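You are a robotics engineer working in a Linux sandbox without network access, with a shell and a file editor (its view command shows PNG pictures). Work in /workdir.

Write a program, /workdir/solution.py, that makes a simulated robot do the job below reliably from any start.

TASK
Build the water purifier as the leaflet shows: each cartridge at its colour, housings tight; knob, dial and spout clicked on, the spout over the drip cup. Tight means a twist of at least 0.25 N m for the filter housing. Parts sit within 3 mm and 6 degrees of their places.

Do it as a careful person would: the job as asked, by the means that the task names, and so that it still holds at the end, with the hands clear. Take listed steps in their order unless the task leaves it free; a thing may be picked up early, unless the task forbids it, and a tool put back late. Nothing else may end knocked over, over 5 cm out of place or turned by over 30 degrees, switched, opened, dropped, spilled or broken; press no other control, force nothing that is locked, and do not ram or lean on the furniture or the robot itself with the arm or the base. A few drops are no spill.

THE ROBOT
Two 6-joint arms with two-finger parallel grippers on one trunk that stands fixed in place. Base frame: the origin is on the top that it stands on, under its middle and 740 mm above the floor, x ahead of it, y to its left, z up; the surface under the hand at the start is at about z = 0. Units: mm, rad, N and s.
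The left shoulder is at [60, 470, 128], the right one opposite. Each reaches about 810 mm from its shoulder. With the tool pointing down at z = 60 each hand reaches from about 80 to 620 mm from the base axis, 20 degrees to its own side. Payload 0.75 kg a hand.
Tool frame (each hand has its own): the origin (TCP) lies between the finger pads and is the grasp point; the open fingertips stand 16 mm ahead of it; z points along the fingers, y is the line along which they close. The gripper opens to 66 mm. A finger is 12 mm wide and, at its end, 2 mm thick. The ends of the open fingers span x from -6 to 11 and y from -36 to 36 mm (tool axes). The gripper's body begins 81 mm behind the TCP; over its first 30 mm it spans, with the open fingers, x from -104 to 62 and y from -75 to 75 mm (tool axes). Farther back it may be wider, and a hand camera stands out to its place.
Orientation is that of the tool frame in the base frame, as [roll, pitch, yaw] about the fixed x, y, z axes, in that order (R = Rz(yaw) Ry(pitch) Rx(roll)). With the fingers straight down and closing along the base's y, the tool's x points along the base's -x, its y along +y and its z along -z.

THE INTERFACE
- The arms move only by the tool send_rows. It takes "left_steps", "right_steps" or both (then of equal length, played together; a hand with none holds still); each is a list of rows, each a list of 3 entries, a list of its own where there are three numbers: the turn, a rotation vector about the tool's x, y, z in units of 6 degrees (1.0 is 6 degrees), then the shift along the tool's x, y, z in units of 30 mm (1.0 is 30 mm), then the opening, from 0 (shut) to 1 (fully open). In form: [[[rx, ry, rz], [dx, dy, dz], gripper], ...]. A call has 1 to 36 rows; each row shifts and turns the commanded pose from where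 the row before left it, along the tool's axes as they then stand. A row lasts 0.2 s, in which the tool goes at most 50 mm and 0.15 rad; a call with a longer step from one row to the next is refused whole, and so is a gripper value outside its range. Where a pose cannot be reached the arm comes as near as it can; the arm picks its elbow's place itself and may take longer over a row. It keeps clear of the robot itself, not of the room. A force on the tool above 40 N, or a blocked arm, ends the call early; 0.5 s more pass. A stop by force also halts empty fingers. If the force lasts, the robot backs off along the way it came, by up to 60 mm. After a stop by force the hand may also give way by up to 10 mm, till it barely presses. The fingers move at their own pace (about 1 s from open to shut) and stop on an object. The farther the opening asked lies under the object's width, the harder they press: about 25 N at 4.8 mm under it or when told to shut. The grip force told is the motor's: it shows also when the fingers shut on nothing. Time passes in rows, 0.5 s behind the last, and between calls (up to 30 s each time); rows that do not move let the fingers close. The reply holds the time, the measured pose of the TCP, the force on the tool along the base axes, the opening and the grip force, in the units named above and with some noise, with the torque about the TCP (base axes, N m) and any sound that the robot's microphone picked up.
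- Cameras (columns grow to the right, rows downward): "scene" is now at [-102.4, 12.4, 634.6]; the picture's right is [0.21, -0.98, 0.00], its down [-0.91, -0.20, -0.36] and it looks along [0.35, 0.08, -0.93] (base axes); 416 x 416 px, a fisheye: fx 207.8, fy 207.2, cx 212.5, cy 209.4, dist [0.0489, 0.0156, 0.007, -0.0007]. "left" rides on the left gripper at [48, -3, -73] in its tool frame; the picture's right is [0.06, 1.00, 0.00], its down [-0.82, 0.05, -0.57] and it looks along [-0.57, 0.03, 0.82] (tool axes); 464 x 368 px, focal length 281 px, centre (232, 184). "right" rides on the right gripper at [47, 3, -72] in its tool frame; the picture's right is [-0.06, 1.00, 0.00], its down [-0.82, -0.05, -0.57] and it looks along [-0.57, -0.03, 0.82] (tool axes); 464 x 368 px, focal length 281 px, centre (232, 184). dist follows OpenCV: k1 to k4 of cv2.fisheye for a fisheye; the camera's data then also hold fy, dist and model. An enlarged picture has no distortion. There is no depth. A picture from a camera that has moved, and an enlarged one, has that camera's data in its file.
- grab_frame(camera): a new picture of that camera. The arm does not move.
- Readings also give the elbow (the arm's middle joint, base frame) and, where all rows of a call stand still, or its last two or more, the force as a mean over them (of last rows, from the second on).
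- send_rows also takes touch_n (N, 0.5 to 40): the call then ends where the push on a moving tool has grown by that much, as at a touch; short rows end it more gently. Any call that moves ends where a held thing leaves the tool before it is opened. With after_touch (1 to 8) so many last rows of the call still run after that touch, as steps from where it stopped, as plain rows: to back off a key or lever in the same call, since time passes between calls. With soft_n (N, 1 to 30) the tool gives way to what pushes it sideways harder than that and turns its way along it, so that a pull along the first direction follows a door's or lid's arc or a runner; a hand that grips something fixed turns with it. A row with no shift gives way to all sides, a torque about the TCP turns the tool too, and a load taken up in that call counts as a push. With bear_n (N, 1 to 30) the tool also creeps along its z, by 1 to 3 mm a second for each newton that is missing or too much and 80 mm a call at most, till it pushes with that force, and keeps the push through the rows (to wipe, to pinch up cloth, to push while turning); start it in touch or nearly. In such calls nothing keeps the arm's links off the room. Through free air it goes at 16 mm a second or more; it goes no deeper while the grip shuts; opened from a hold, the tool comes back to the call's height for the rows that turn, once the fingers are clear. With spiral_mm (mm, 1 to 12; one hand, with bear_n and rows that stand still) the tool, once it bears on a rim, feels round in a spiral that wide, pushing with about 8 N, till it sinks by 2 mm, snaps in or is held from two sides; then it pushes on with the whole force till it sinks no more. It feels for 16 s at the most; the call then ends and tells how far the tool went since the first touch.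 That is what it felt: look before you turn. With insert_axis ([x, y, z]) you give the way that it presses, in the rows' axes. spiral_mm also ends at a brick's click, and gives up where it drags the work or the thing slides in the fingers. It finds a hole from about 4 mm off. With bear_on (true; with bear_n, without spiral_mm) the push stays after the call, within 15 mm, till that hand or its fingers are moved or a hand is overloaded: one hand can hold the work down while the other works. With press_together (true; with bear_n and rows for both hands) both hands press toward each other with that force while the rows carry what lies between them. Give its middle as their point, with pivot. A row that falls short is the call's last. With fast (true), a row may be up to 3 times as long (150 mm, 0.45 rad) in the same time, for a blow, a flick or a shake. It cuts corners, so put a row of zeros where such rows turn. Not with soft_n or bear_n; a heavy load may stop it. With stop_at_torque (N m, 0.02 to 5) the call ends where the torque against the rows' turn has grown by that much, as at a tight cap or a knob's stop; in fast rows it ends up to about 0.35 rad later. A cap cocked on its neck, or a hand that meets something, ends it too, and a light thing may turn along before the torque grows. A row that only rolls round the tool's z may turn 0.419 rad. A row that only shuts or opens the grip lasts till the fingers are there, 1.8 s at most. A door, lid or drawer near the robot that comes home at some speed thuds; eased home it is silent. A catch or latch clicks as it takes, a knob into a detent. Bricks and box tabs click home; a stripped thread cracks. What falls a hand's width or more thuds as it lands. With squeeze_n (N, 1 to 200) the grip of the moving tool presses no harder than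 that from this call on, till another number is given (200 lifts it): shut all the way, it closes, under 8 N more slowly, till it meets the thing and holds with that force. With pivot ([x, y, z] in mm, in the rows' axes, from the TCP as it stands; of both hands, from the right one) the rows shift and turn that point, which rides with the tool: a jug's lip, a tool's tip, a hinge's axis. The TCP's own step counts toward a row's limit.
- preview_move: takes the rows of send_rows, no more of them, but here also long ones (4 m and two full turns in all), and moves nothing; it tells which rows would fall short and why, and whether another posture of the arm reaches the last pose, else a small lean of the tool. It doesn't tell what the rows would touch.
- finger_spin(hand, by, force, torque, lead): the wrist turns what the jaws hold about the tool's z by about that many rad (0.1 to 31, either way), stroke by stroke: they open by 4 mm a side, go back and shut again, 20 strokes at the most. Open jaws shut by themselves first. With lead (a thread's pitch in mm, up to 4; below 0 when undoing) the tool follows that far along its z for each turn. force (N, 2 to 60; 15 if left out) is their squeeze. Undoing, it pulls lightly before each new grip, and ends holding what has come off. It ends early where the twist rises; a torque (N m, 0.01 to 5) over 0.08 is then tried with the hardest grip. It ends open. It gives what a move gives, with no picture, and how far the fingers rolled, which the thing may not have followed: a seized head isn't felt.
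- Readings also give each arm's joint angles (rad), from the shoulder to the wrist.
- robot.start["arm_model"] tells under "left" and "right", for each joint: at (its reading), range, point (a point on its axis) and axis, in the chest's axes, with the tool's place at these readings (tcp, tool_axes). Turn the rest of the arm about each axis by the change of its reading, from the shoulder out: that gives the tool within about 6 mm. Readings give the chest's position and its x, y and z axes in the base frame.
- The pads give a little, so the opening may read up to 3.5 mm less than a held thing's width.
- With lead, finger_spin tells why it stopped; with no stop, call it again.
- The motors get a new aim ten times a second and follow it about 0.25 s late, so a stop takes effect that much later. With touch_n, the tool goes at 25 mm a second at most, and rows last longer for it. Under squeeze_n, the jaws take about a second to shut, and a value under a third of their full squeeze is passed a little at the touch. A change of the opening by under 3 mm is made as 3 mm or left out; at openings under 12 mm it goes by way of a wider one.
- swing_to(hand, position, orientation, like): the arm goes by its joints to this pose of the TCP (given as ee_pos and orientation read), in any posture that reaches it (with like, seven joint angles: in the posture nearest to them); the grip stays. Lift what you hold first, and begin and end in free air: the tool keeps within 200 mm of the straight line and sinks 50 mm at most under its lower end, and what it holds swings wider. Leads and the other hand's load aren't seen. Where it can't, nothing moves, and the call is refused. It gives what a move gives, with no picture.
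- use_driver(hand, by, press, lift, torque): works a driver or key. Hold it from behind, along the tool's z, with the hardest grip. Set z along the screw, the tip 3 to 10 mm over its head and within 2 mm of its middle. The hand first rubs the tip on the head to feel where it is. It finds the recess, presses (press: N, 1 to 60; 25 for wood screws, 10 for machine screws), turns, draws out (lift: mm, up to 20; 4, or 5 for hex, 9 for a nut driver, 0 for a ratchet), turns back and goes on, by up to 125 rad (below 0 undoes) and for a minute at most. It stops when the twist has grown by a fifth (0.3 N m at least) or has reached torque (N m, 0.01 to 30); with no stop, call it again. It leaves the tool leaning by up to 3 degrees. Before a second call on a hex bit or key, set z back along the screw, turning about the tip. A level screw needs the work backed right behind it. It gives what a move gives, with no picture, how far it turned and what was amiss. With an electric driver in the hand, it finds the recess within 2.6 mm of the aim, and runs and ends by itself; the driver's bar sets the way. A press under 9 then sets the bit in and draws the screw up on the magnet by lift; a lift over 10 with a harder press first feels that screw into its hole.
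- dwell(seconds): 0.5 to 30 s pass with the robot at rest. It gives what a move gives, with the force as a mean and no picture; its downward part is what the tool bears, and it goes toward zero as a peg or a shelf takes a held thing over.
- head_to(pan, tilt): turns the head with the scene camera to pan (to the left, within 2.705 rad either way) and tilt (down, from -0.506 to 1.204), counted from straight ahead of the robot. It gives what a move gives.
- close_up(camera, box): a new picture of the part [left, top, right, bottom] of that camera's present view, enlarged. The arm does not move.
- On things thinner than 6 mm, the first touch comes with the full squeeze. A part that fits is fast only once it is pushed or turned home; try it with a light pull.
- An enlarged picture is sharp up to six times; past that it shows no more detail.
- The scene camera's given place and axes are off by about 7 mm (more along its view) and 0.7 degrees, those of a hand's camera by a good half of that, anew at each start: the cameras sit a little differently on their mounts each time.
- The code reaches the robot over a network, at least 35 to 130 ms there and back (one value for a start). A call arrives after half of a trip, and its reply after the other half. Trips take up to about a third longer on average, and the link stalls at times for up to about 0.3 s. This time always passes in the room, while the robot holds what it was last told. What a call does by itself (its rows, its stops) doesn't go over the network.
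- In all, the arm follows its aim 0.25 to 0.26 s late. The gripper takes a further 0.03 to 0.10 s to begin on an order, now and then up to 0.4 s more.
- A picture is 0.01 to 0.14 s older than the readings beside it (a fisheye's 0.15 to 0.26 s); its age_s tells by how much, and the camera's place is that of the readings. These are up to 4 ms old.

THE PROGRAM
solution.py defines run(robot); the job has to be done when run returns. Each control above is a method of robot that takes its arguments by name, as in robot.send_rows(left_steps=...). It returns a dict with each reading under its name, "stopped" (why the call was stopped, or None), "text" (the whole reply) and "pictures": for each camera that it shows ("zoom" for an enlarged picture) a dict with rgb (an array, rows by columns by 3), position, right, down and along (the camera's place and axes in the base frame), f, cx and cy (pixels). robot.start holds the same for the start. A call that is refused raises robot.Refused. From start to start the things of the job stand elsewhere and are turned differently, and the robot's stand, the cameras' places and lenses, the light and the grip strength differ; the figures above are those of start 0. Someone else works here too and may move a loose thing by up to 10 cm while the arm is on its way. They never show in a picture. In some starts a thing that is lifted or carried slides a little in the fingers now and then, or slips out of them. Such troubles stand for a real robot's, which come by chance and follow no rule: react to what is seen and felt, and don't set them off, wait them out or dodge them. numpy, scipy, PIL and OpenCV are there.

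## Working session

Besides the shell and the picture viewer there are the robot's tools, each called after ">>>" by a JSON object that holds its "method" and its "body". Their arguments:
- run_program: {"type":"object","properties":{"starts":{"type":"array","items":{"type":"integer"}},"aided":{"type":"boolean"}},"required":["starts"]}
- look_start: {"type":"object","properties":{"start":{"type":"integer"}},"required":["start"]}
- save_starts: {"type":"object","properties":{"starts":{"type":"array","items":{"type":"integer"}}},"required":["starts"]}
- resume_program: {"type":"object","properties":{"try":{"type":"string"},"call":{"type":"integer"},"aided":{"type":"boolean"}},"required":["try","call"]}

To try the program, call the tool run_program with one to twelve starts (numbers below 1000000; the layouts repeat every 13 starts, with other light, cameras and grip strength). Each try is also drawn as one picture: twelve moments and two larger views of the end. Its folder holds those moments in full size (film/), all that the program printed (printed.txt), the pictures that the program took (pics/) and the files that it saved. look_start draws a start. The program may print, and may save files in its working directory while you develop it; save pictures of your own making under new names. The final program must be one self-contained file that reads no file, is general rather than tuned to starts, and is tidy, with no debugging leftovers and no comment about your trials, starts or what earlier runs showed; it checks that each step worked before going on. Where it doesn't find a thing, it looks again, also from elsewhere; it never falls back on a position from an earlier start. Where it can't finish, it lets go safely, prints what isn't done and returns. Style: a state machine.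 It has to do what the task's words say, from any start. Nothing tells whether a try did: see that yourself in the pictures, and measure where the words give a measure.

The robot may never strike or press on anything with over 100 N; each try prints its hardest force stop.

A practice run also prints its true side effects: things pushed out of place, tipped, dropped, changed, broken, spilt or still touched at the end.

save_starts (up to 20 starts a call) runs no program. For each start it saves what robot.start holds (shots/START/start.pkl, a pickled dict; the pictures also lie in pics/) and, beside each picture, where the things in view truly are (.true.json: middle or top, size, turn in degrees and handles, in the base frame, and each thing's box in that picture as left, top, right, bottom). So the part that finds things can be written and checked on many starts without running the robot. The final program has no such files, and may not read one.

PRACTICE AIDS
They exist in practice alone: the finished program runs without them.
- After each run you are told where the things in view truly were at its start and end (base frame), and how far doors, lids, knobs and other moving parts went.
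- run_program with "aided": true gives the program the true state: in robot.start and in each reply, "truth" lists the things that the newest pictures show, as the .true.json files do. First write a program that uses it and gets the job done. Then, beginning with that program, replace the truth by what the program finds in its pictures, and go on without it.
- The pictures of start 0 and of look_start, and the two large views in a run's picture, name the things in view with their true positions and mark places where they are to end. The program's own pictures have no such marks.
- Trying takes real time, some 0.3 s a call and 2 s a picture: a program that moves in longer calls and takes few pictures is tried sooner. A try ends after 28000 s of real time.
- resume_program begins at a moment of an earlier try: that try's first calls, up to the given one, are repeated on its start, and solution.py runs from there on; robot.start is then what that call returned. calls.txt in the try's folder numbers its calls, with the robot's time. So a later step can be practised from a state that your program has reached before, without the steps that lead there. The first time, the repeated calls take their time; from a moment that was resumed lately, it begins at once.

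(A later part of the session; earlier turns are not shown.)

```bash
cd /workdir/runs; f(){ grep -v -E "^   search|^--|^left|^right|^head|^base \[|^misses|^twist" $1/log.txt | cut -c1-190; }; echo == 35; f 029_start35 | head -48; echo == 28; f 029_start28 | tail -42 | head -26
```

```text
== 35
BENCH off [('filter housing 3', None)]
PLAN sealing ring 1 left merit 0.85 seat leans 0 0 from [429.08 175.51  13.96] truth [ 0.2 -0.6 -0.5  0.   0. ]
sight sealing ring 1 found 0.92 vis 0.64 [ 0.06  0.05  0.    0.09  1.73 -0.96] truth [ 0.3  1.1 -1.5  0.1  0. ]
grasp err 1.0 opening 4.5 force 25.5 shift [0.26 0.92 0.18]
grip [0.94 0.92 0.92] vis 0.48 [-0.06 -0.89  0.55 -0.53 -0.36 -0.61] opening 4.5 truth [ 0.5  0.8 -1.1  0.9  1. ] before [ 0.1  1.6 -1.7  0.4  1. ]
   ! 71 stopped in row 8 (left hand): the held thing left the tool; the commanded pose is now the measured one []
TROUBLE bring the left arm was stopped: stopped in row 8 (left hand): the held thing left the tool; the commanded pose is now the measured one
BENCH off [('sealing ring 1', None), ('filter housing 3', None)]
PLAN sealing ring 1 left merit 0.85 seat leans 0 0 from [437.51 264.42  13.97] truth [-0.7 -1.6 -0.5  0.1  0. ]
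sight sealing ring 1 found 0.94 vis 0.65 [ 0.01  0.15  0.    0.4   2.55 -0.94] truth [-0.3  0.9 -1.5  0.1  0. ]
grasp err 0.5 opening 5.2 force 26.2 shift [-0.63  0.42  0.18]
grip [0.93 0.93 0.94] vis 0.48 [ 0.12  0.07 -0.29  0.35 -0.3  -0.14] opening 4.9 truth [-0.4  1.7 -1.   0.2  0. ] before [ 0.1  1.7 -1.1  0.1  0. ]
grip [0.99 0.99 0.61] vis 0.48 [-0.19  0.2   0.35 -0.36 -0.11 -0.01] opening 4.5 truth [ 0.2  0.7 -0.2  0.4  1. ] before [-0.1  1.1 -0.3  0.2  1. ]
base found 0.21 vis 0.21 [ 0.09  0.01  0.24 -0.6  -0.09  0.6 ] sd [0.25 0.1  0.34]
TROUBLE align the base is not where it was
   ! 104 stopped in row 13 (left hand): the held thing left the tool; the commanded pose is now the measured one ['heard: thud']
   ! 105 None ['heard: thud']
TROUBLE withdraw the left arm was stopped: stopped in row 13 (left hand): the held thing left the tool; the commanded pose is now the measured one
   ! 106 None ['heard: thud, thud']
BENCH off [('sealing ring 1', None), ('sealing ring 3', None), ('filter housing 3', None)]
PLAN sealing ring 1 left merit 0.85 seat leans 0 0 from [445.89 353.28  14.  ] truth [-0.6 -1.8 -0.5  0.1  0. ]
sight sealing ring 1 found 0.96 vis 0.62 [-0.02  0.13 -0.    0.73  3.47 -1.35] truth [ 0.2  1.7 -1.9  0.1  0. ]
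grasp err 1.0 opening 4.9 force 25.9 shift [0.41 0.44 0.01]
grip [0.98 0.97 0.98] vis 0.48 [ 0.4  -0.01  0.06 -0.08 -0.54 -0.49] opening 4.9 truth [-0.4  1.6 -1.   0.4  0. ] before [-0.2  2.2 -1.3  0.1  0. ]
grip [1. 1. 1.] vis 0.48 [-0.15  0.03 -0.2   0.24  0.41 -0.27] opening 4.9 truth [0.1 1.1 0.2 0.3 1. ] before [ 0.1  0.6 -0.2  0.2  1. ]
base found 0.21 vis 0.23 [ 0.09 -0.    0.18 -0.64  0.1   0.54] sd [0.24 0.1  0.32]
TROUBLE align the base is not where it was
grip [0.97 0.97 0.97] vis 0.48 [ 0.02 -0.1   0.35 -0.34 -0.29  0.33] opening 4.9 truth [ 0.3  1.2 -1.6  0.5  0. ] before [-0.2  1.5 -1.3  0.5  0. ]
grip [0.98 0.98 0.97] vis 0.48 [ 0.47 -0.08 -0.07  0.12 -0.24 -0.93] opening 4.9 truth [0.  1.3 0.3 0.6 0. ] before [ 0.3  1.4 -0.4  0.2  0. ]
base found 0.21 vis 0.21 [ 0.08  0.03  0.14 -0.67  0.04  0.54] sd [0.24 0.1  0.31]
hook [-0.19  0.08  0.45] [-0.2, -0.3, -1.0]
hook [2.88 0.57 1.45] [1.5, -2.6, 0.6]
hook [ 2.9  -0.95  5.09] [0.9, -3.9, 3.0]
sight sealing ring 1 found 1.00 vis 0.63 [17.54 13.82  0.05  1.39 -1.73 10.04] truth [ 0.3  0.5 -0.6 22.3 23. ]
TRUTH sealing ring 1 [ 8. 80.] z[-6.0, 55.0] tilt 54 yaw -113 ; [-113.   32.] z[21.0, 57.0] tilt 23 yaw -115 base [327.0, -36.0, 28.0] 3.0
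pressed right [0.28 1.83 0.8 ] [1.1, -0.7, 0.6]
sight sealing ring 1 found 0.99 vis 0.72 [17.16 14.31  0.02  1.44 -0.88 10.58] truth [ 0.4  1.3 -0.1 22.3 23. ]
TRUTH sealing ring 1 [ 8. 80.] z[-6.0, 55.0] tilt 54 yaw -113 ; [-113.   32.] z[21.0, 57.0] tilt 23 yaw -114 base [327.0, -36.0, 28.0] 3.0
pressed right [ 0.22 -0.39  0.66] [1.1, -0.6, 0.7]
sight sealing ring 1 found 0.99 vis 0.72 [16.81 14.64  0.01  1.39 -0.74 10.28] truth [ 0.3  1.5 -0.4 22.3 23. ]
TRUTH sealing ring 1 [ 8. 80.] z[-6.0, 55.0] tilt 54 yaw -113 ; [-113.   32.] z[21.0, 57.0] tilt 23 yaw -114 base [327.0, -36.0, 28.0] 3.0
pressed right [-0.44  0.92  0.8 ] [0.5, 2.0, 0.8]
sight sealing ring 1 found 0.99 vis 0.72 [17.12 14.35  0.03  1.46 -0.85 10.19] truth [ 0.4  1.4 -0.5 22.3 23. ]
TROUBLE inspect the sealing ring 1 does not sit right
TRUTH sealing ring 1 [ 8. 80.] z[-6.0, 55.0] tilt 54 yaw -113 ; [-113.   32.] z[21.0, 57.0] tilt 23 yaw -114 base [327.0, -36.0, 28.0] 3.0
== 28
base found 0.92 vis 0.21 [ 0.02 -0.02  0.05  0.49  0.47  0.11] sd [0.07 0.11 0.2 ]
hook [-0.4  -0.75 -0.39] [1.9, -2.1, -0.3]
hook [ 1.85  0.43 -0.6 ] [3.7, -6.1, 0.3]
hook [1.92 0.38 2.84] [2.7, -2.5, 1.8]
sight sealing ring 2 found 1.00 vis 0.50 [10.25  0.98  0.   -0.09  0.    7.45] truth [ 1.5 -0.5 -1.  10.3 11. ]
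TRUTH sealing ring 2 [-31.  34.] z[27.0, 46.0] tilt 11 yaw -11 ; [-116.   35.] z[26.0, 31.0] tilt 0 yaw -47 base [301.0, -6.0, 28.0] -94.0
pressed left [0.74 1.58 1.31] [-0.7, 0.7, -0.6]
sight sealing ring 2 found 1.00 vis 0.24 [-0.29  0.91  0.02 -0.55  0.53 -0.35] truth [ 1.1  0.5 -0.7  0.9  0. ]
TRUTH sealing ring 2 [-31.  34.] z[26.0, 31.0] tilt 0 yaw -12 ; [-116.   35.] z[26.0, 31.0] tilt 0 yaw -47 base [301.0, -6.0, 28.0] -94.0
PLAN sealing ring 3 left merit 0.86 seat leans 8 8 from [338.42 332.08  13.99] truth [-1.4 -1.1 -0.5  0.   0. ]
sight sealing ring 3 found 0.93 vis 0.91 [-0.11  0.1  -0.01  1.08  1.13  0.08] truth [-0.3  0.1 -0.4  0.2  0. ]
grasp err 0.4 opening 5.0 force 32.8 shift [ 0.47 -0.86  0.28]
grip [0.95 0.95 0.94] vis 0.53 [ 0.51 -0.46  1.21 -1.56 -0.26 -0.68] opening 5.0 truth [ 0.5 -0.1  0.8  1.   1. ] before [-1.2  1.1  0.   0.5  1. ]
grip [0.97 0.97 0.97] vis 0.53 [ 0.09 -0.13  0.08 -0.08  0.58 -0.11] opening 5.0 truth [ 2.2 -0.3 -0.9  0.2  1. ] before [ 1.6 -0.3 -0.9  0.1  1. ]
base found 0.89 vis 0.27 [ 0.03  0.01  0.02  0.86  0.88 -0.5 ] sd [0.05 0.11 0.16]
hook [0.93 0.18 1.15] [-5.4, 9.1, -2.0]
hook [ 2.4  -0.38 -1.37] [5.5, -8.7, 1.6]
hook [ 1.77 -1.67  2.92] [1.5, -2.6, 0.7]
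sight sealing ring 3 found 0.98 vis 0.55 [17.66 -4.71  0.02 -0.37 -1.01  8.19] truth [ 1.5 -0.2 -1.9 18.3 19. ]
TRUTH sealing ring 3 [-31.  34.] z[26.0, 31.0] tilt 0 yaw -12 ; [54. 34.] z[22.0, 53.0] tilt 19 yaw -46 ; [-116.   35.] z[26.0, 31.0] tilt 0 yaw -47 base [301.0, -6.0, 28.0] -94.0
pressed right [0.24 0.8  1.15] [-0.1, 0.7, 0.0]
sight sealing ring 3 found 0.98 vis 0.70 [19.62 -5.01  0.01 -0.41 -0.79 10.47] truth [ 1.5 -0.1  0.3 20.3 21. ]
TRUTH sealing ring 3 [-31.  34.] z[26.0, 31.0] tilt 0 yaw -12 ; [54. 34.] z[22.0, 55.0] tilt 21 yaw -47 ; [-116.   35.] z[26.0, 31.0] tilt 0 yaw -47 base [301.0, -6.0, 28.0] -94.0
pressed right [0.06 0.26 0.95] [-1.2, -1.2, 0.2]
sight sealing ring 3 found 0.99 vis 0.69 [18.8  -5.29  0.01 -0.46 -0.68  9.99] truth [ 1.4  0.1 -0.2 19.6 20. ]
TRUTH sealing ring 3 [-31.  34.] z[26.0, 31.0] tilt 0 yaw -12 ; [54. 34.] z[22.0, 54.0] tilt 20 yaw -47 ; [-116.   35.] z[26.0, 31.0] tilt 0 yaw -47 base [301.0, -6.0, 28.0] -94.0
```

```bash
cd /workdir/runs; f(){ grep -v -E "^   search|^--|^left|^right|^head|^base \[|^misses|^twist" $1/log.txt | cut -c1-200; }; echo == 30; f 029_start30 | awk '/PLAN filter/{p=1} p' | head -52
```

```text
== 30
PLAN filter housing 2 right merit 1.88 seat leans 24 24 from [ 468.86 -427.13    0.03] truth [-0.3 -1.9 -0.5  0.2  0. ]
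sight filter housing 2 found 0.75 vis 0.79 [ 0.41 -0.94 -0.01  4.41  4.1  -0.66] truth [ 3.2  1.8 -1.1  0.8  0. ]
grasp err 2.1 opening 53.6 force 33.1 shift [-0.65  2.05  0.03]
grip [0.8  0.8  0.54] vis 0.66 [ 0.57 -0.49 -0.25 -0.02 -0.01 -0.01] opening 53.6 truth [ 2.5  1.6 -0.4  0.7  0. ] before [ 2.2  1.9 -0.4  0.7  0. ]
grip [0.69 0.69 0.69] vis 0.66 [ 0.23  0.09 -0.1   0.76 -0.1  -0.7 ] opening 53.6 truth [-0.2  0.4 -1.5  0.6  1. ] before [ 0.2  1.3 -1.8  0.4  1. ]
base found 0.63 vis 0.04 [ 0.03  0.01  0.15 -1.86  0.95  0.24] sd [0.53 0.64 0.66]
aligned 1.8 [ -0.3    1.32 111.14]
down to 99 [-0.1   3.2  99.43] [5.8, 8.1, 3.7]
down to 8 [-0.28  3.5   9.84] [-1.5, -1.4, -1.3]
sight filter housing 2 found 0.55 vis 0.36 [ 0.44 -1.53 -0.    2.22  9.77  1.55] truth [2.4 3.9 2.3 1.6 3. ]
TROUBLE inspect the filter housing 2 does not sit right
TRUTH filter housing 2 [-37.  32.] z[39.0, 156.0] tilt 3 yaw 52 base [368.0, -38.0, 28.0] -89.0
BENCH off [('filter housing 2', None)]
PLAN filter housing 2 right merit 1.46 seat leans 54 37 from [ 466.29 -239.3    29.  ] truth [ 0.7 -1.5 -1.2 91.2 91. ]
sight filter housing 2 found 0.54 vis 1.00 [ 0.42 -0.22 -0.75  5.65  3.51  1.23] truth [ 5.7  2.4 -0.4 91.6 91. ]
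grasp err 0.7 opening 53.6 force 33.1 shift [-0.61  0.05 -0.1 ]
grip [0.52 0.51 0.44] vis 0.97 [-0.18 -0.34 -0.13 -0.42 -0.07 -1.03] opening 53.6 truth [ 4.9  2.2  0.3 91.8 91. ] before [ 5.3  2.7 -0.8 91.5 91. ]
grip [0.5  0.5  0.48] vis 0.97 [-0.12 -0.01 -0.22 -2.98  0.7   3.9 ] opening 53.6 truth [ 1.4  1.8 -7.1  0.5  2. ] before [ 0.6  2.  -2.2  0.7  2. ]
base found 0.70 vis 0.46 [ 0.05  0.02  0.21 -1.58 -0.15  0.32] sd [0.13 0.19 0.41]
aligned 6.0 [  2.77   1.39 115.1 ]
down to 99 [  3.91   5.15 114.23] [-2.3, -4.2, 14.2]
spiral None [  2.62   1.89 112.55] [3.1, 2.2, 11.3]
TROUBLE insert the filter housing 2 does not go on
grip [0.55 0.55 0.51] vis 0.97 [ 0.74 -1.16  0.73 -0.89 -0.74  1.86] opening 53.6 truth [ 8.2  0.8 -7.5 36.6 35. ] before [ 6.8  2.2 -6.1 35.4 35. ]
grip [0.37 0.37 0.36] vis 0.97 [ 0.16 -0.52  0.02  1.07  0.69 -2.51] opening 53.6 truth [ 0.6  1.4 -7.8  0.8  0. ] before [  0.4   2.6 -10.5   0.3   0. ]
base found 0.71 vis 0.45 [ 0.08  0.01  0.19 -1.58 -0.11  0.36] sd [0.12 0.19 0.41]
aligned 2.4 [ -0.71  -2.13 110.82]
down to 99 [  1.26   1.77 110.94] [-3.3, -0.7, 14.7]
spiral None [  4.17   5.7  110.11] [-5.5, -3.0, 6.5]
TROUBLE insert the filter housing 2 does not go on
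grip [0.25 0.52 0.52] vis 0.97 [ 0.78 -2.63  0.63  3.69  0.17 -5.39] opening 53.6 truth [ 5.2  1.  -4.3 39.5 38. ] before [  7.5   1.3 -11.1  36.9  38. ]
grip [0.5  0.5  0.48] vis 0.97 [ 0.22  0.16  0.18 -0.11  0.05 -1.02] opening 53.6 truth [ 1.9  1.1 -4.   1.7  3. ] before [ 1.2  1.1 -4.7  1.4  3. ]
down to -2 [-1.91 -6.   -2.98] [2.3, 0.9, 4.0]
sight filter housing 2 found 0.69 vis 1.00 [-0.44  0.72  4.59 -0.4  -5.65  0.68] truth [5.  1.2 0.2 0.8 0. ]
TRUTH filter housing 2 [-31.  34.] z[41.0, 154.0] tilt 0 yaw 42 base [368.0, -38.0, 28.0] -89.0
BENCH off [('filter housing 3', None)]
PLAN filter housing 2 right merit 1.88 seat leans 24 24 from [ 264.55 -426.91   -0.07] truth [-0.6 -0.5 -0.6  0.1  0. ]
sight filter housing 2 found 0.75 vis 0.81 [ 0.52 -0.54 -0.01  4.21  2.06  0.08] truth [ 3.   1.1 -0.5  0.6  0. ]
grasp err 0.8 opening 53.6 force 32.3 shift [0.21 0.01 0.11]
grip [0.74 0.74 0.74] vis 0.65 [ 0.12 -0.26 -0.03  0.4   0.28 -0.44] opening 53.6 truth [ 2.3  0.8 -0.4  0.6  0. ] before [ 2.7  0.7 -0.6  0.4  0. ]
grip [0.7  0.7  0.54] vis 0.65 [ 0.33 -0.16 -0.19  1.18 -0.48 -0.54] opening 53.6 truth [-0.1 -0.2 -2.1  0.6  0. ] before [ 0.   1.2 -2.1  0.5  0. ]
base found 0.63 vis 0.02 [ 0.03  0.01  0.13 -1.55  0.88  0.2 ] sd [0.59 0.64 0.66]
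aligned 10.7 [  5.59  -0.02 119.13]
down to 99 [  8.21   2.85 118.68] [-2.7, -6.7, 20.6]
spiral None [  4.92   2.58 117.33] [1.3, -1.2, 14.1]
TROUBLE insert the filter housing 2 does not go on
grip [0.23 0.36 0.49] vis 0.84 [ -1.32 -12.37   0.46  -1.28   0.47  -0.41] opening 52.9 truth [ 1.6  1.5 -5.  14.4 18. ] before [-5.5  0.2 -2.1 26.7 18. ]
grip [0.66 0.7  0.66] vis 0.82 [-0.07  2.49 -0.01 -1.8  -0.25 -4.22] opening 52.9 truth [2.9 0.8 0.1 5.4 6. ] before [ 3.   0.9 -4.6  2.9  6. ]
down to -2 [-8.    4.68  1.56] [-5.2, -3.1, 28.0]
   ! 517 None ["right hand out of reach, approached as far as the arm can: row 1 (row 1: the arm can't take that pose from this posture; short by 0.0 mm and 0.052 rad"]
sight filter housing 2 found 0.27 vis 0.94 [ 0.22 -1.22 -0.   -8.07 -3.92 -1.18] truth [13.5 -2.6 -1.7  1.2  0. ]
TROUBLE inspect the filter housing 2 has not stayed where it was put
```

```bash
cd /workdir/runs; f(){ grep -v -E "^   search|^--|^left|^right|^head|^base \[|^misses|^twist" $1/log.txt | cut -c1-200; }; echo == 29; f 029_start29 | awk '/PLAN filter/{p=1} p' | head -24;  f 029_start29 | tail -9
```

```text
== 29
PLAN filter housing 2 right merit 1.41 seat leans 24 24 from [ 419.24 -281.19    0.02] truth [ 1.5  1.5 -0.5  0.1  0. ]
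sight filter housing 2 found 0.67 vis 0.69 [ 0.34 -0.53  0.    1.29  2.43  1.81] truth [2.3 3.5 1.3 0.8 0. ]
grasp err 0.8 opening 53.3 force 32.6 shift [0.43 1.36 0.21]
grip [0.51 0.5  0.51] vis 0.59 [-0.23  0.89  0.11  0.13  0.09  1.74] opening 53.3 truth [ 2.7  3.1 18.7  0.5  1. ] before [ 2.7  2.8 20.3  1.2  1. ]
grip [0.53 0.63 0.57] vis 0.53 [-0.46  0.49  0.21  5.34  0.01 13.73] opening 53.3 truth [-2.   1.9  0.   0.5  1. ] before [-1.7  1.5 14.7  0.3  1. ]
TROUBLE align the filter housing 2 has slid in the fingers
grip [0.72 0.69 0.25] vis 0.53 [ 0.31 -1.42 -0.12  1.63  0.24  1.83] opening 53.3 truth [ 4.1  3.1  1.2 23.  24. ] before [ 4.6  3.2  3.5 24.4 24. ]
grip [0.75 0.75 0.68] vis 0.53 [-0.12 -0.29  0.08  0.68  0.57 -0.75] opening 53.3 truth [-3.2  0.9 -1.4  0.5  1. ] before [-2.6  1.7 -1.8  0.4  1. ]
base found 0.00 vis 0.00 [0. 0. 0. 0. 0. 0.] sd [1.2  1.2  0.71]
aligned 3.4 [ -1.17  -3.18 110.63]
down to 99 [-1.79 -5.38 96.25] [1.2, 1.8, -2.6]
down to 8 [-2.46 -7.42  9.62] [-1.0, -2.5, -1.7]
sight filter housing 2 found 0.72 vis 0.40 [ 0.62 -0.11 -0.   -2.76 -3.22 -1.23] truth [-1.9  1.3 -2.7  0.6  0. ]
TROUBLE inspect the filter housing 2 does not sit right
TRUTH filter housing 2 [-33.  30.] z[42.0, 155.0] tilt 0 yaw -19 base [274.0, 54.0, 28.0] 13.0
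BENCH off [('filter housing 2', None)]
PLAN filter housing 2 right merit 1.28 seat leans 54 37 from [ 485.21 -423.45   28.37] truth [ 2.1  1.2 -1.9 91.3 91. ]
sight filter housing 2 found 0.46 vis 1.00 [ 0.67 -0.62 -2.58 12.86  7.4   4.31] truth [13.1 10.3  1.5 92.2 91. ]
TROUBLE locate the filter housing 2 has been shifted
BENCH off [('filter housing 2', array([13.1, 10.3,  1.5, 92.2, 91. ])), ('filter housing 1', None)]
PLAN filter housing 2 right merit 1.29 seat leans 55 37 from [ 498.07 -416.06   32.68] truth [13.1 10.3  1.5 92.2 91. ]
sight filter housing 2 found 0.57 vis 1.00 [-0.2   0.14  1.73 -7.38 -5.28  2.01] truth [ 6.9  3.8  3.7 92.  91. ]
grasp err 0.7 opening 53.5 force 32.9 shift [-0.5   0.19 -0.31]
grip [0.62 0.62 0.51] vis 0.97 [ 0.08  0.08  0.1  -0.56 -0.19 -0.67] opening 53.5 truth [ 6.5  3.4  4.5 91.5 91. ] before [ 6.4  3.7  3.7 91.6 91. ]
TROUBLE inspect the filter housing 2 has not stayed where it was put
TRUTH filter housing 2 [-31.  34.] z[40.0, 153.0] tilt 0 yaw -80 base [274.0, 54.0, 28.0] 13.0
BENCH off [('filter housing 1', None)]
PLAN filter housing 2 right merit 1.26 seat leans 43 48 from [ 303.63 -470.97   28.17] truth [ 1.4  2.  -1.5 90.7 91. ]
sight filter housing 2 found 0.90 vis 0.20 [ 0.31 -0.47 -1.43  2.2   3.2   3.14] truth [ 4.4  4.   2.2 90.2 91. ]
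grasp err 0.6 opening 53.0 force 33.0 shift [ 0.02  0.29 -0.1 ]
grip [0.94 0.29 0.28] vis 0.14 [ 0.14  0.02 -0.11 -0.48  0.19 -0.73] opening 53.0 truth [ 6.3  3.8  3.4 89.8 91. ] before [ 5.6  3.2  3.2 89.8 91. ]
   ! 491 stopped in row 7 (right hand): the held thing left the tool; the commanded pose is now the measured one []
TROUBLE bring the right arm was stopped: stopped in row 7 (right hand): the held thing left the tool; the commanded pose is now the measured one
```

```bash
cd /workdir/runs; f(){ grep -v -E "^   search|^--|^left|^right|^head|^base \[|^misses|^twist|^hook" $1/log.txt | cut -c1-175; }; echo == 27; f 029_start27 | awk '/PLAN filter/{p=1} p' | grep -v -E "^grasp|^screw None|^base found" | head -90
```

```text
== 27
PLAN filter housing 2 right merit 1.44 seat leans 53 37 from [ 473.38 -499.69   28.23] truth [-2.6  0.2 -1.  90.2 91. ]
sight filter housing 2 found 0.46 vis 1.00 [ 0.29  0.68 -0.41  4.23 -2.32 -3.35] truth [ 1.8 -1.8 -3.6 89.5 91. ]
grip [0.67 0.66 0.71] vis 0.97 [-0.94 -1.06 -0.76  4.12  0.21 -4.36] opening 53.8 truth [-3.9  0.3 -3.2 90.4 91. ] before [ 1.3 -2.9 -3.2 89.3 91. ]
grip [0.56 0.56 0.46] vis 0.97 [-0.33 -0.44 -0.18 -0.71 -0.5  -0.68] opening 53.8 truth [-1.3  0.3 -2.5  0.4  0. ] before [-1.5  1.5 -2.7  0.6  0. ]
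aligned 3.8 [ -2.11  -2.36 107.95]
down to 99 [-3.85 -2.82 99.25] [-2.1, -3.9, -4.1]
down to 8 [-1.37  0.19  8.09] [-0.1, 2.3, -4.0]
sight filter housing 2 found 0.67 vis 0.67 [ 0.27 -0.5   0.   -0.39 -0.25 -1.83] truth [-1.9  0.4 -2.7  0.3  0. ]
TRUTH filter housing 2 [-32.  33.] z[41.0, 154.0] tilt 0 yaw -150 base [243.0, -8.0, 28.0] 87.0
stroke right 37 [210.36 -37.21 140.  ] 0.0
   ! 444 stopped in row 3 (right hand): the torque grew by the amount asked; the commanded pose is now the measured one []
screw stopped in row 3 (right hand): the torque grew by the amount asked; the commanded pose is now the measured one turned 17.12 [0.19, 0.11, 0.57] 53.1
TRUTH filter housing 2 [-31.  33.] z[31.0, 144.0] tilt 0 yaw -44 base [243.0, -8.0, 28.0] 87.0
PLAN filter housing 1 right merit 1.01 seat leans 26 65 from [ 402.59 -312.94   28.69] truth [-1.2  0.7 -0.4 90.1 91. ]
sight filter housing 1 found 0.93 vis 0.20 [-0.02  0.2  -0.87 -4.59 -1.3  -1.68] truth [-5.7 -1.5 -2.3 90.3 91. ]
grip [0.87 0.87 0.62] vis 0.12 [ 0.27  1.03 -0.77 -1.1  -0.51  1.37] opening 53.1 truth [-4.9 -2.  -2.6 91.3 91. ] before [-5.5 -1.2 -1.4 90.4 91. ]
grip [0.62 0.64 0.46] vis 0.14 [-0.19  2.33  0.56  0.83  0.21  1.57] opening 53.1 truth [-1.9  0.7 -3.5  2.9  1. ] before [-1.9  1.3 -2.3  0.6  1. ]
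aligned 0.7 [  0.45   0.34 110.42]
down to 99 [ 1.45  1.2  98.89] [3.1, 3.6, -1.5]
down to 8 [1.19 1.74 8.36] [0.7, 0.5, 0.4]
sight filter housing 1 found 0.80 vis 0.20 [ 0.25 -0.62  0.    0.44 -0.14 -2.94] truth [-1.1 -0.4 -3.4  0.7  0. ]
TRUTH filter housing 1 [-115.   34.] z[41.0, 154.0] tilt 0 yaw -121 ; [-31.  33.] z[31.0, 144.0] tilt 0 yaw -44 base [243.0, -8.0, 28.0] 87.0
stroke right 37 [ 206.92 -121.14  140.  ] 0.0
   ! 517 stopped in row 4 (right hand): the torque grew by the amount asked; the commanded pose is now the measured one []
screw stopped in row 4 (right hand): the torque grew by the amount asked; the commanded pose is now the measured one turned 16.13 [0.06, 0.6, 0.67] 52.8
TRUTH filter housing 1 [-115.   34.] z[31.0, 144.0] tilt 0 yaw 36 ; [-31.  33.] z[31.0, 144.0] tilt 0 yaw -44 base [243.0, -8.0, 28.0] 87.0
PLAN filter housing 3 right merit 1.29 (array([ 230., -320.]), np.float64(0.0)) leans 20 75 from [ 440.89 -244.24   28.84] truth [-0.9  0.5 -0.7 90.5 91. ]
sight filter housing 3 found 0.91 vis 0.18 [-0.59  0.24 -0.83 -3.94 -1.96  0.71] truth [-4.1 -1.8 -0.6 91.2 91. ]
grip [0.84 0.79 0.86] vis 0.12 [ 0.1  -0.15 -0.06  1.17  0.39  1.62] opening 52.8 truth [-4.4 -2.9 -1.1 91.2 92. ] before [-3.7 -1.4  0.3 91.3 92. ]
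grip [0.7  0.63 0.68] vis 0.12 [ 0.01 -1.05  0.2   1.18  0.36 -1.66] opening 52.8 truth [-3.9 -1.9 -5.   0.7  1. ] before [-4.2 -0.6 -4.2  0.7  1. ]
down to -2 [ 1.52 -1.4  -3.28] [-0.2, -0.6, -2.8]
sight filter housing 3 found 0.73 vis 0.20 [ 0.48  0.41  0.   -3.6   3.92 -2.5 ] truth [-10.4   4.3  -3.    0.6   0. ]
TRUTH filter housing 3 [-115.   34.] z[31.0, 144.0] tilt 0 yaw 36 ; [-31.  33.] z[31.0, 144.0] tilt 0 yaw -44 base [243.0, -8.0, 28.0] 87.0
BENCH off [('filter housing 3', array([-10.4,   4.3,  -3. ,   0.6,   0. ]))]
PLAN filter housing 3 right merit 1.56 seat leans 16 16 from [ 226.4  -316.08   -2.5 ] truth [-10.4   4.3  -3.    0.6   0. ]
sight filter housing 3 found 0.66 vis 0.83 [-0.48 -0.73 -0.07  6.53 -5.2   0.96] truth [-4.6 -0.5 -2.   0.3  0. ]
grip [0.67 0.67 0.65] vis 0.74 [-0.23 -0.26  0.05  0.48 -0.19  0.11] opening 52.8 truth [-4.2 -0.6 -2.   0.6  0. ] before [-4.  -0.3 -1.7  0.5  0. ]
grip [0.7 0.7 0.7] vis 0.74 [-0.09 -0.08  0.05  1.36  0.34 -0.56] opening 52.8 truth [ 0.4 -0.5 -1.   0.4  1. ] before [-0.1  0.9 -1.2  0.3  1. ]
aligned 2.8 [  1.48   1.59 108.27]
down to 99 [ 3.05  1.94 98.54] [-1.2, -6.1, -5.4]
down to 8 [ 3.28  1.18 10.2 ] [-2.8, -5.3, -4.3]
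down to 8 [ 3.18  0.9  10.22] [-2.7, -7.1, -3.6]
sight filter housing 3 found 0.76 vis 0.46 [ 0.3   2.07  0.01  3.57  0.56 -1.17] truth [-0.2  0.1 -1.7  2.1  2. ]
TROUBLE inspect the filter housing 3 does not sit right
TRUTH filter housing 3 [54. 28.] z[40.0, 156.0] tilt 2 yaw -42 ; [-115.   34.] z[31.0, 144.0] tilt 0 yaw 36 ; [-31.  33.] z[31.0, 144.0] tilt 0 yaw -44 base [243.0, -8.0, 28.0
PLAN filter housing 3 left merit 1.62 seat leans 26 24 from [218.7   47.44  39.89] truth [-0.2  0.1 -1.7  2.1  2. ]
sight filter housing 3 found 0.75 vis 0.54 [-0.31  0.12  0.3  -0.54  0.25 -0.12] truth [-0.6  0.7 -1.8  2.2  2. ]
grip [0.65 0.63 0.66] vis 0.97 [ 0.4   0.07  0.22 -0.36 -0.51  2.77] opening 53.1 truth [-0.6  1.7 -4.3  2.2  3. ] before [ 0.1  2.6 -1.6  2.3  3. ]
grip [0.7  0.53 0.58] vis 0.97 [-0.62 -0.04 -0.31  0.5   0.51 -1.69] opening 53.1 truth [-1.1  1.  -1.8  0.7  1. ] before [-1.   0.1 -3.5  0.1  1. ]
aligned 0.7 [ -0.11   0.57 109.62]
down to 99 [  0.15  -0.53 100.11] [1.4, -3.3, 1.5]
down to 8 [-0.18 -0.33  8.55] [2.3, -3.7, 1.0]
sight filter housing 3 found 0.78 vis 0.25 [ 0.61 -0.21  0.    0.28  1.17 -1.06] truth [-0.9  1.6 -1.9  0.7  0. ]
TRUTH filter housing 3 [52. 34.] z[41.0, 154.0] tilt 0 yaw -35 ; [-115.   34.] z[31.0, 144.0] tilt 0 yaw 36 ; [-31.  33.] z[31.0, 144.0] tilt 0 yaw -44 base [243.0, -8.0, 28.0
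stroke left 37 [213.8   46.72 140.  ] 0.0
   ! 649 stopped in row 26 (left hand): the torque grew by the amount asked; the commanded pose is now the measured one []
screw stopped in row 26 (left hand): the torque grew by the amount asked; the commanded pose is now the measured one turned 15.87 [0.66, 0.0, 0.58] 52.8
TRUTH filter housing 3 [53. 34.] z[31.0, 144.0] tilt 0 yaw -222 ; [-115.   34.] z[31.0, 144.0] tilt 0 yaw 36 ; [-31.  33.] z[31.0, 144.0] tilt 0 yaw -44 base [243.0, -8.0, 28.
PLAN month dial right merit 1.91 seat leans 16 16 from [ 130.52 -288.72    0.  ] truth [-2.3  2.3  0.   0.   0. ]
sight month dial found 0.74 vis 1.00 [ 0.03  0.05  0.   -1.51 -0.31 -0.39] truth [-3.8  2.  -0.4  0.   0. ]
grip [0.78 0.71 0.79] vis 0.75 [ 0.24  0.4   0.09  0.53 -0.31  0.47] opening 38.6 truth [-4.6  1.8 -0.6  0.4  0. ] before [-3.9  2.  -0.3  0.2  0. ]
grip [0.69 0.69 0.62] vis 0.75 [ 0.24  0.    0.04 -0.17  0.35 -0.38] opening 38.6 truth [-2.9  0.7 -1.1  0.3  1. ] before [-3.4  0.6 -1.4  0.1  1. ]
aligned 0.4 [-0.18  0.1  12.66]
down to 4 [-0.03  0.33  6.03] [1.2, 1.3, 2.0]
down to 4 [-0.19 -0.34  3.7 ] [0.6, 1.1, -2.2]
   ! 684 None ['heard: snap']
press 25 None [-0.48  0.8  -2.88] [0.7, 0.7, -1.5] ['snap']
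sight month dial found 0.71 vis 1.00 [ 0.2   0.42 -0.   -0.03 -0.13 -1.36] truth [-2.4  0.1 -1.1  0.5  0. ]
TRUTH month dial [-115.  -44.] z[29.0, 43.0] tilt 0 yaw -51 base [243.0, -8.0, 28.0] 87.0
PLAN flow knob right merit 2.00 seat leans 24 24 from [ 481.13 -378.63    0.01] truth [-2.7  0.4  0.   0.   0. ]
sight flow knob found 0.70 vis 1.00 [ 0.16 -0.08 -0.   -2.02 -2.13 -1.83] truth [-4.7 -1.8 -1.8  0.2  0. ]
grip [0.72 0.65 0.67] vis 0.65 [-0.05  0.46 -0.01 -0.31 -0.39  0.66] opening 28.4 truth [-4.1 -1.4 -2.7  0.7  0. ] before [-4.3 -1.1 -2.   0.4  0. ]
grip [0.72 0.61 0.61] vis 0.64 [ 0.04  0.56  0.01 -0.66  0.19  0.08] opening 28.4 truth [-1.2  0.3 -0.2  0.6  1. ] before [-1.8  0.5  0.1  0.4  1. ]
aligned 2.0 [-0.05 -1.27 11.39]
down to 4 [-0.02 -0.01  5.88] [-1.7, 0.3, -0.5]
down to 4 [0.15 0.11 2.85] [1.4, 2.5, -0.6]
   ! 725 None ['heard: snap']
press 25 None [-0.06  0.74  1.01] [1.8, 2.9, -1.3] ['snap']
sight flow knob found 0.77 vis 1.00 [ 1.46 -0.15  0.    0.92  0.62  1.33] truth [-1.5 -0.1 -0.4  1.3  0. ]
TRUTH flow knob [ 49. -44.] z[29.0, 49.0] tilt 0 yaw -8 base [243.0, -8.0, 28.0] 87.0
PLAN drip cup right merit 1.09 seat leans 43 43 from [ 201.25 -436.63   -0.02] truth [-3.3  2.5 -0.   0.1  0. ]
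sight drip cup found 0.70 vis 0.96 [-0.17  0.29 -0.   -1.05 -2.83 -2.98] truth [-4.2 -0.3 -3.   0.3  0. ]
grip [0.71 0.72 0.72] vis 0.84 [ 0.38 -0.42  0.35  0.29 -0.3  -0.5 ] opening 52.8 truth [-4.5  0.1 -2.6  0.8  1. ] before [-4.6  0.4 -3.2  0.2  1. ]
grip [0.69 0.48 0.68] vis 0.84 [-0.85  0.25 -0.76 -0.35  0.08  0.27] opening 52.8 truth [-0.7 -0.  -2.3  1.2  1. ] before [-0.9 -0.  -1.9  0.1  1. ]
aligned 1.4 [1.23 0.35 8.36]
down to -2 [0.14 0.3  1.05] [-5.7, -5.7, -1.2]
down to -2 [0.26 0.11 0.24] [-4.1, -3.2, -1.8]
sight drip cup found 0.69 vis 0.82 [-0.22 -0.55  0.02  1.12 -0.04 -0.39] truth [-0.6 -0.3 -1.5  0.5  0. ]
TRUTH drip cup [122. -36.] z[26.0, 48.0] tilt 0 yaw -48 base [243.0, -8.0, 28.0] 87.0
PLAN drip grille left merit 2.17 seat leans 0 0 from [506.37 212.9   -0.07] truth [ 1.3  0.6 -0.6  0.   0. ]
```

```bash
cd /workdir; ls dev dev/src; wc -l dev/src/*.py; ls runs | tail -20
```

```text
dev:
a1.py
a2.py
armfit.py
ba.py
ba2.py
build.py
c1.py
cal2.py
cal3.py
d1.py
d2.py
dbg.py
e1.py
ed.py
fing.py
fing2.py
fing3.py
grip_view.py
k1.py
k2.py
k3.py
ld.py
lib.py
mont.py
ortho.py
p1.py
p2.py
p3.py
p4.py
play.py
r1.py
r2.py
r3.py
r4.py
r5.py
r6.py
r7.py
reach.py
refine.py
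sag.py
sp1.py
src
src_v1
t1.py
t2.py
t3.py
t4.py
t_cal.py
t_spy.py
undef.py
v1.py
v2.py
wv.py
x_base.py

dev/src:
10_geometry.py
20_shapes.py
30_vision.py
40_arm.py
50_planning.py
55_bench.py
60_survey.py
65_scan.py
80_job.py
   156 dev/src/10_geometry.py
   353 dev/src/20_shapes.py
   214 dev/src/30_vision.py
   290 dev/src/40_arm.py
   156 dev/src/50_planning.py
   196 dev/src/55_bench.py
   169 dev/src/60_survey.py
   161 dev/src/65_scan.py
   526 dev/src/80_job.py
  2221 total
017_start14
018_start14
019_start14
020_start14
021_start14
022_start14
023_start14
024_start14
025_start14
026_start14
027_start14
028_start14
028_start15
028_start17
028_start22
029_start27
029_start28
029_start29
029_start30
029_start35
```

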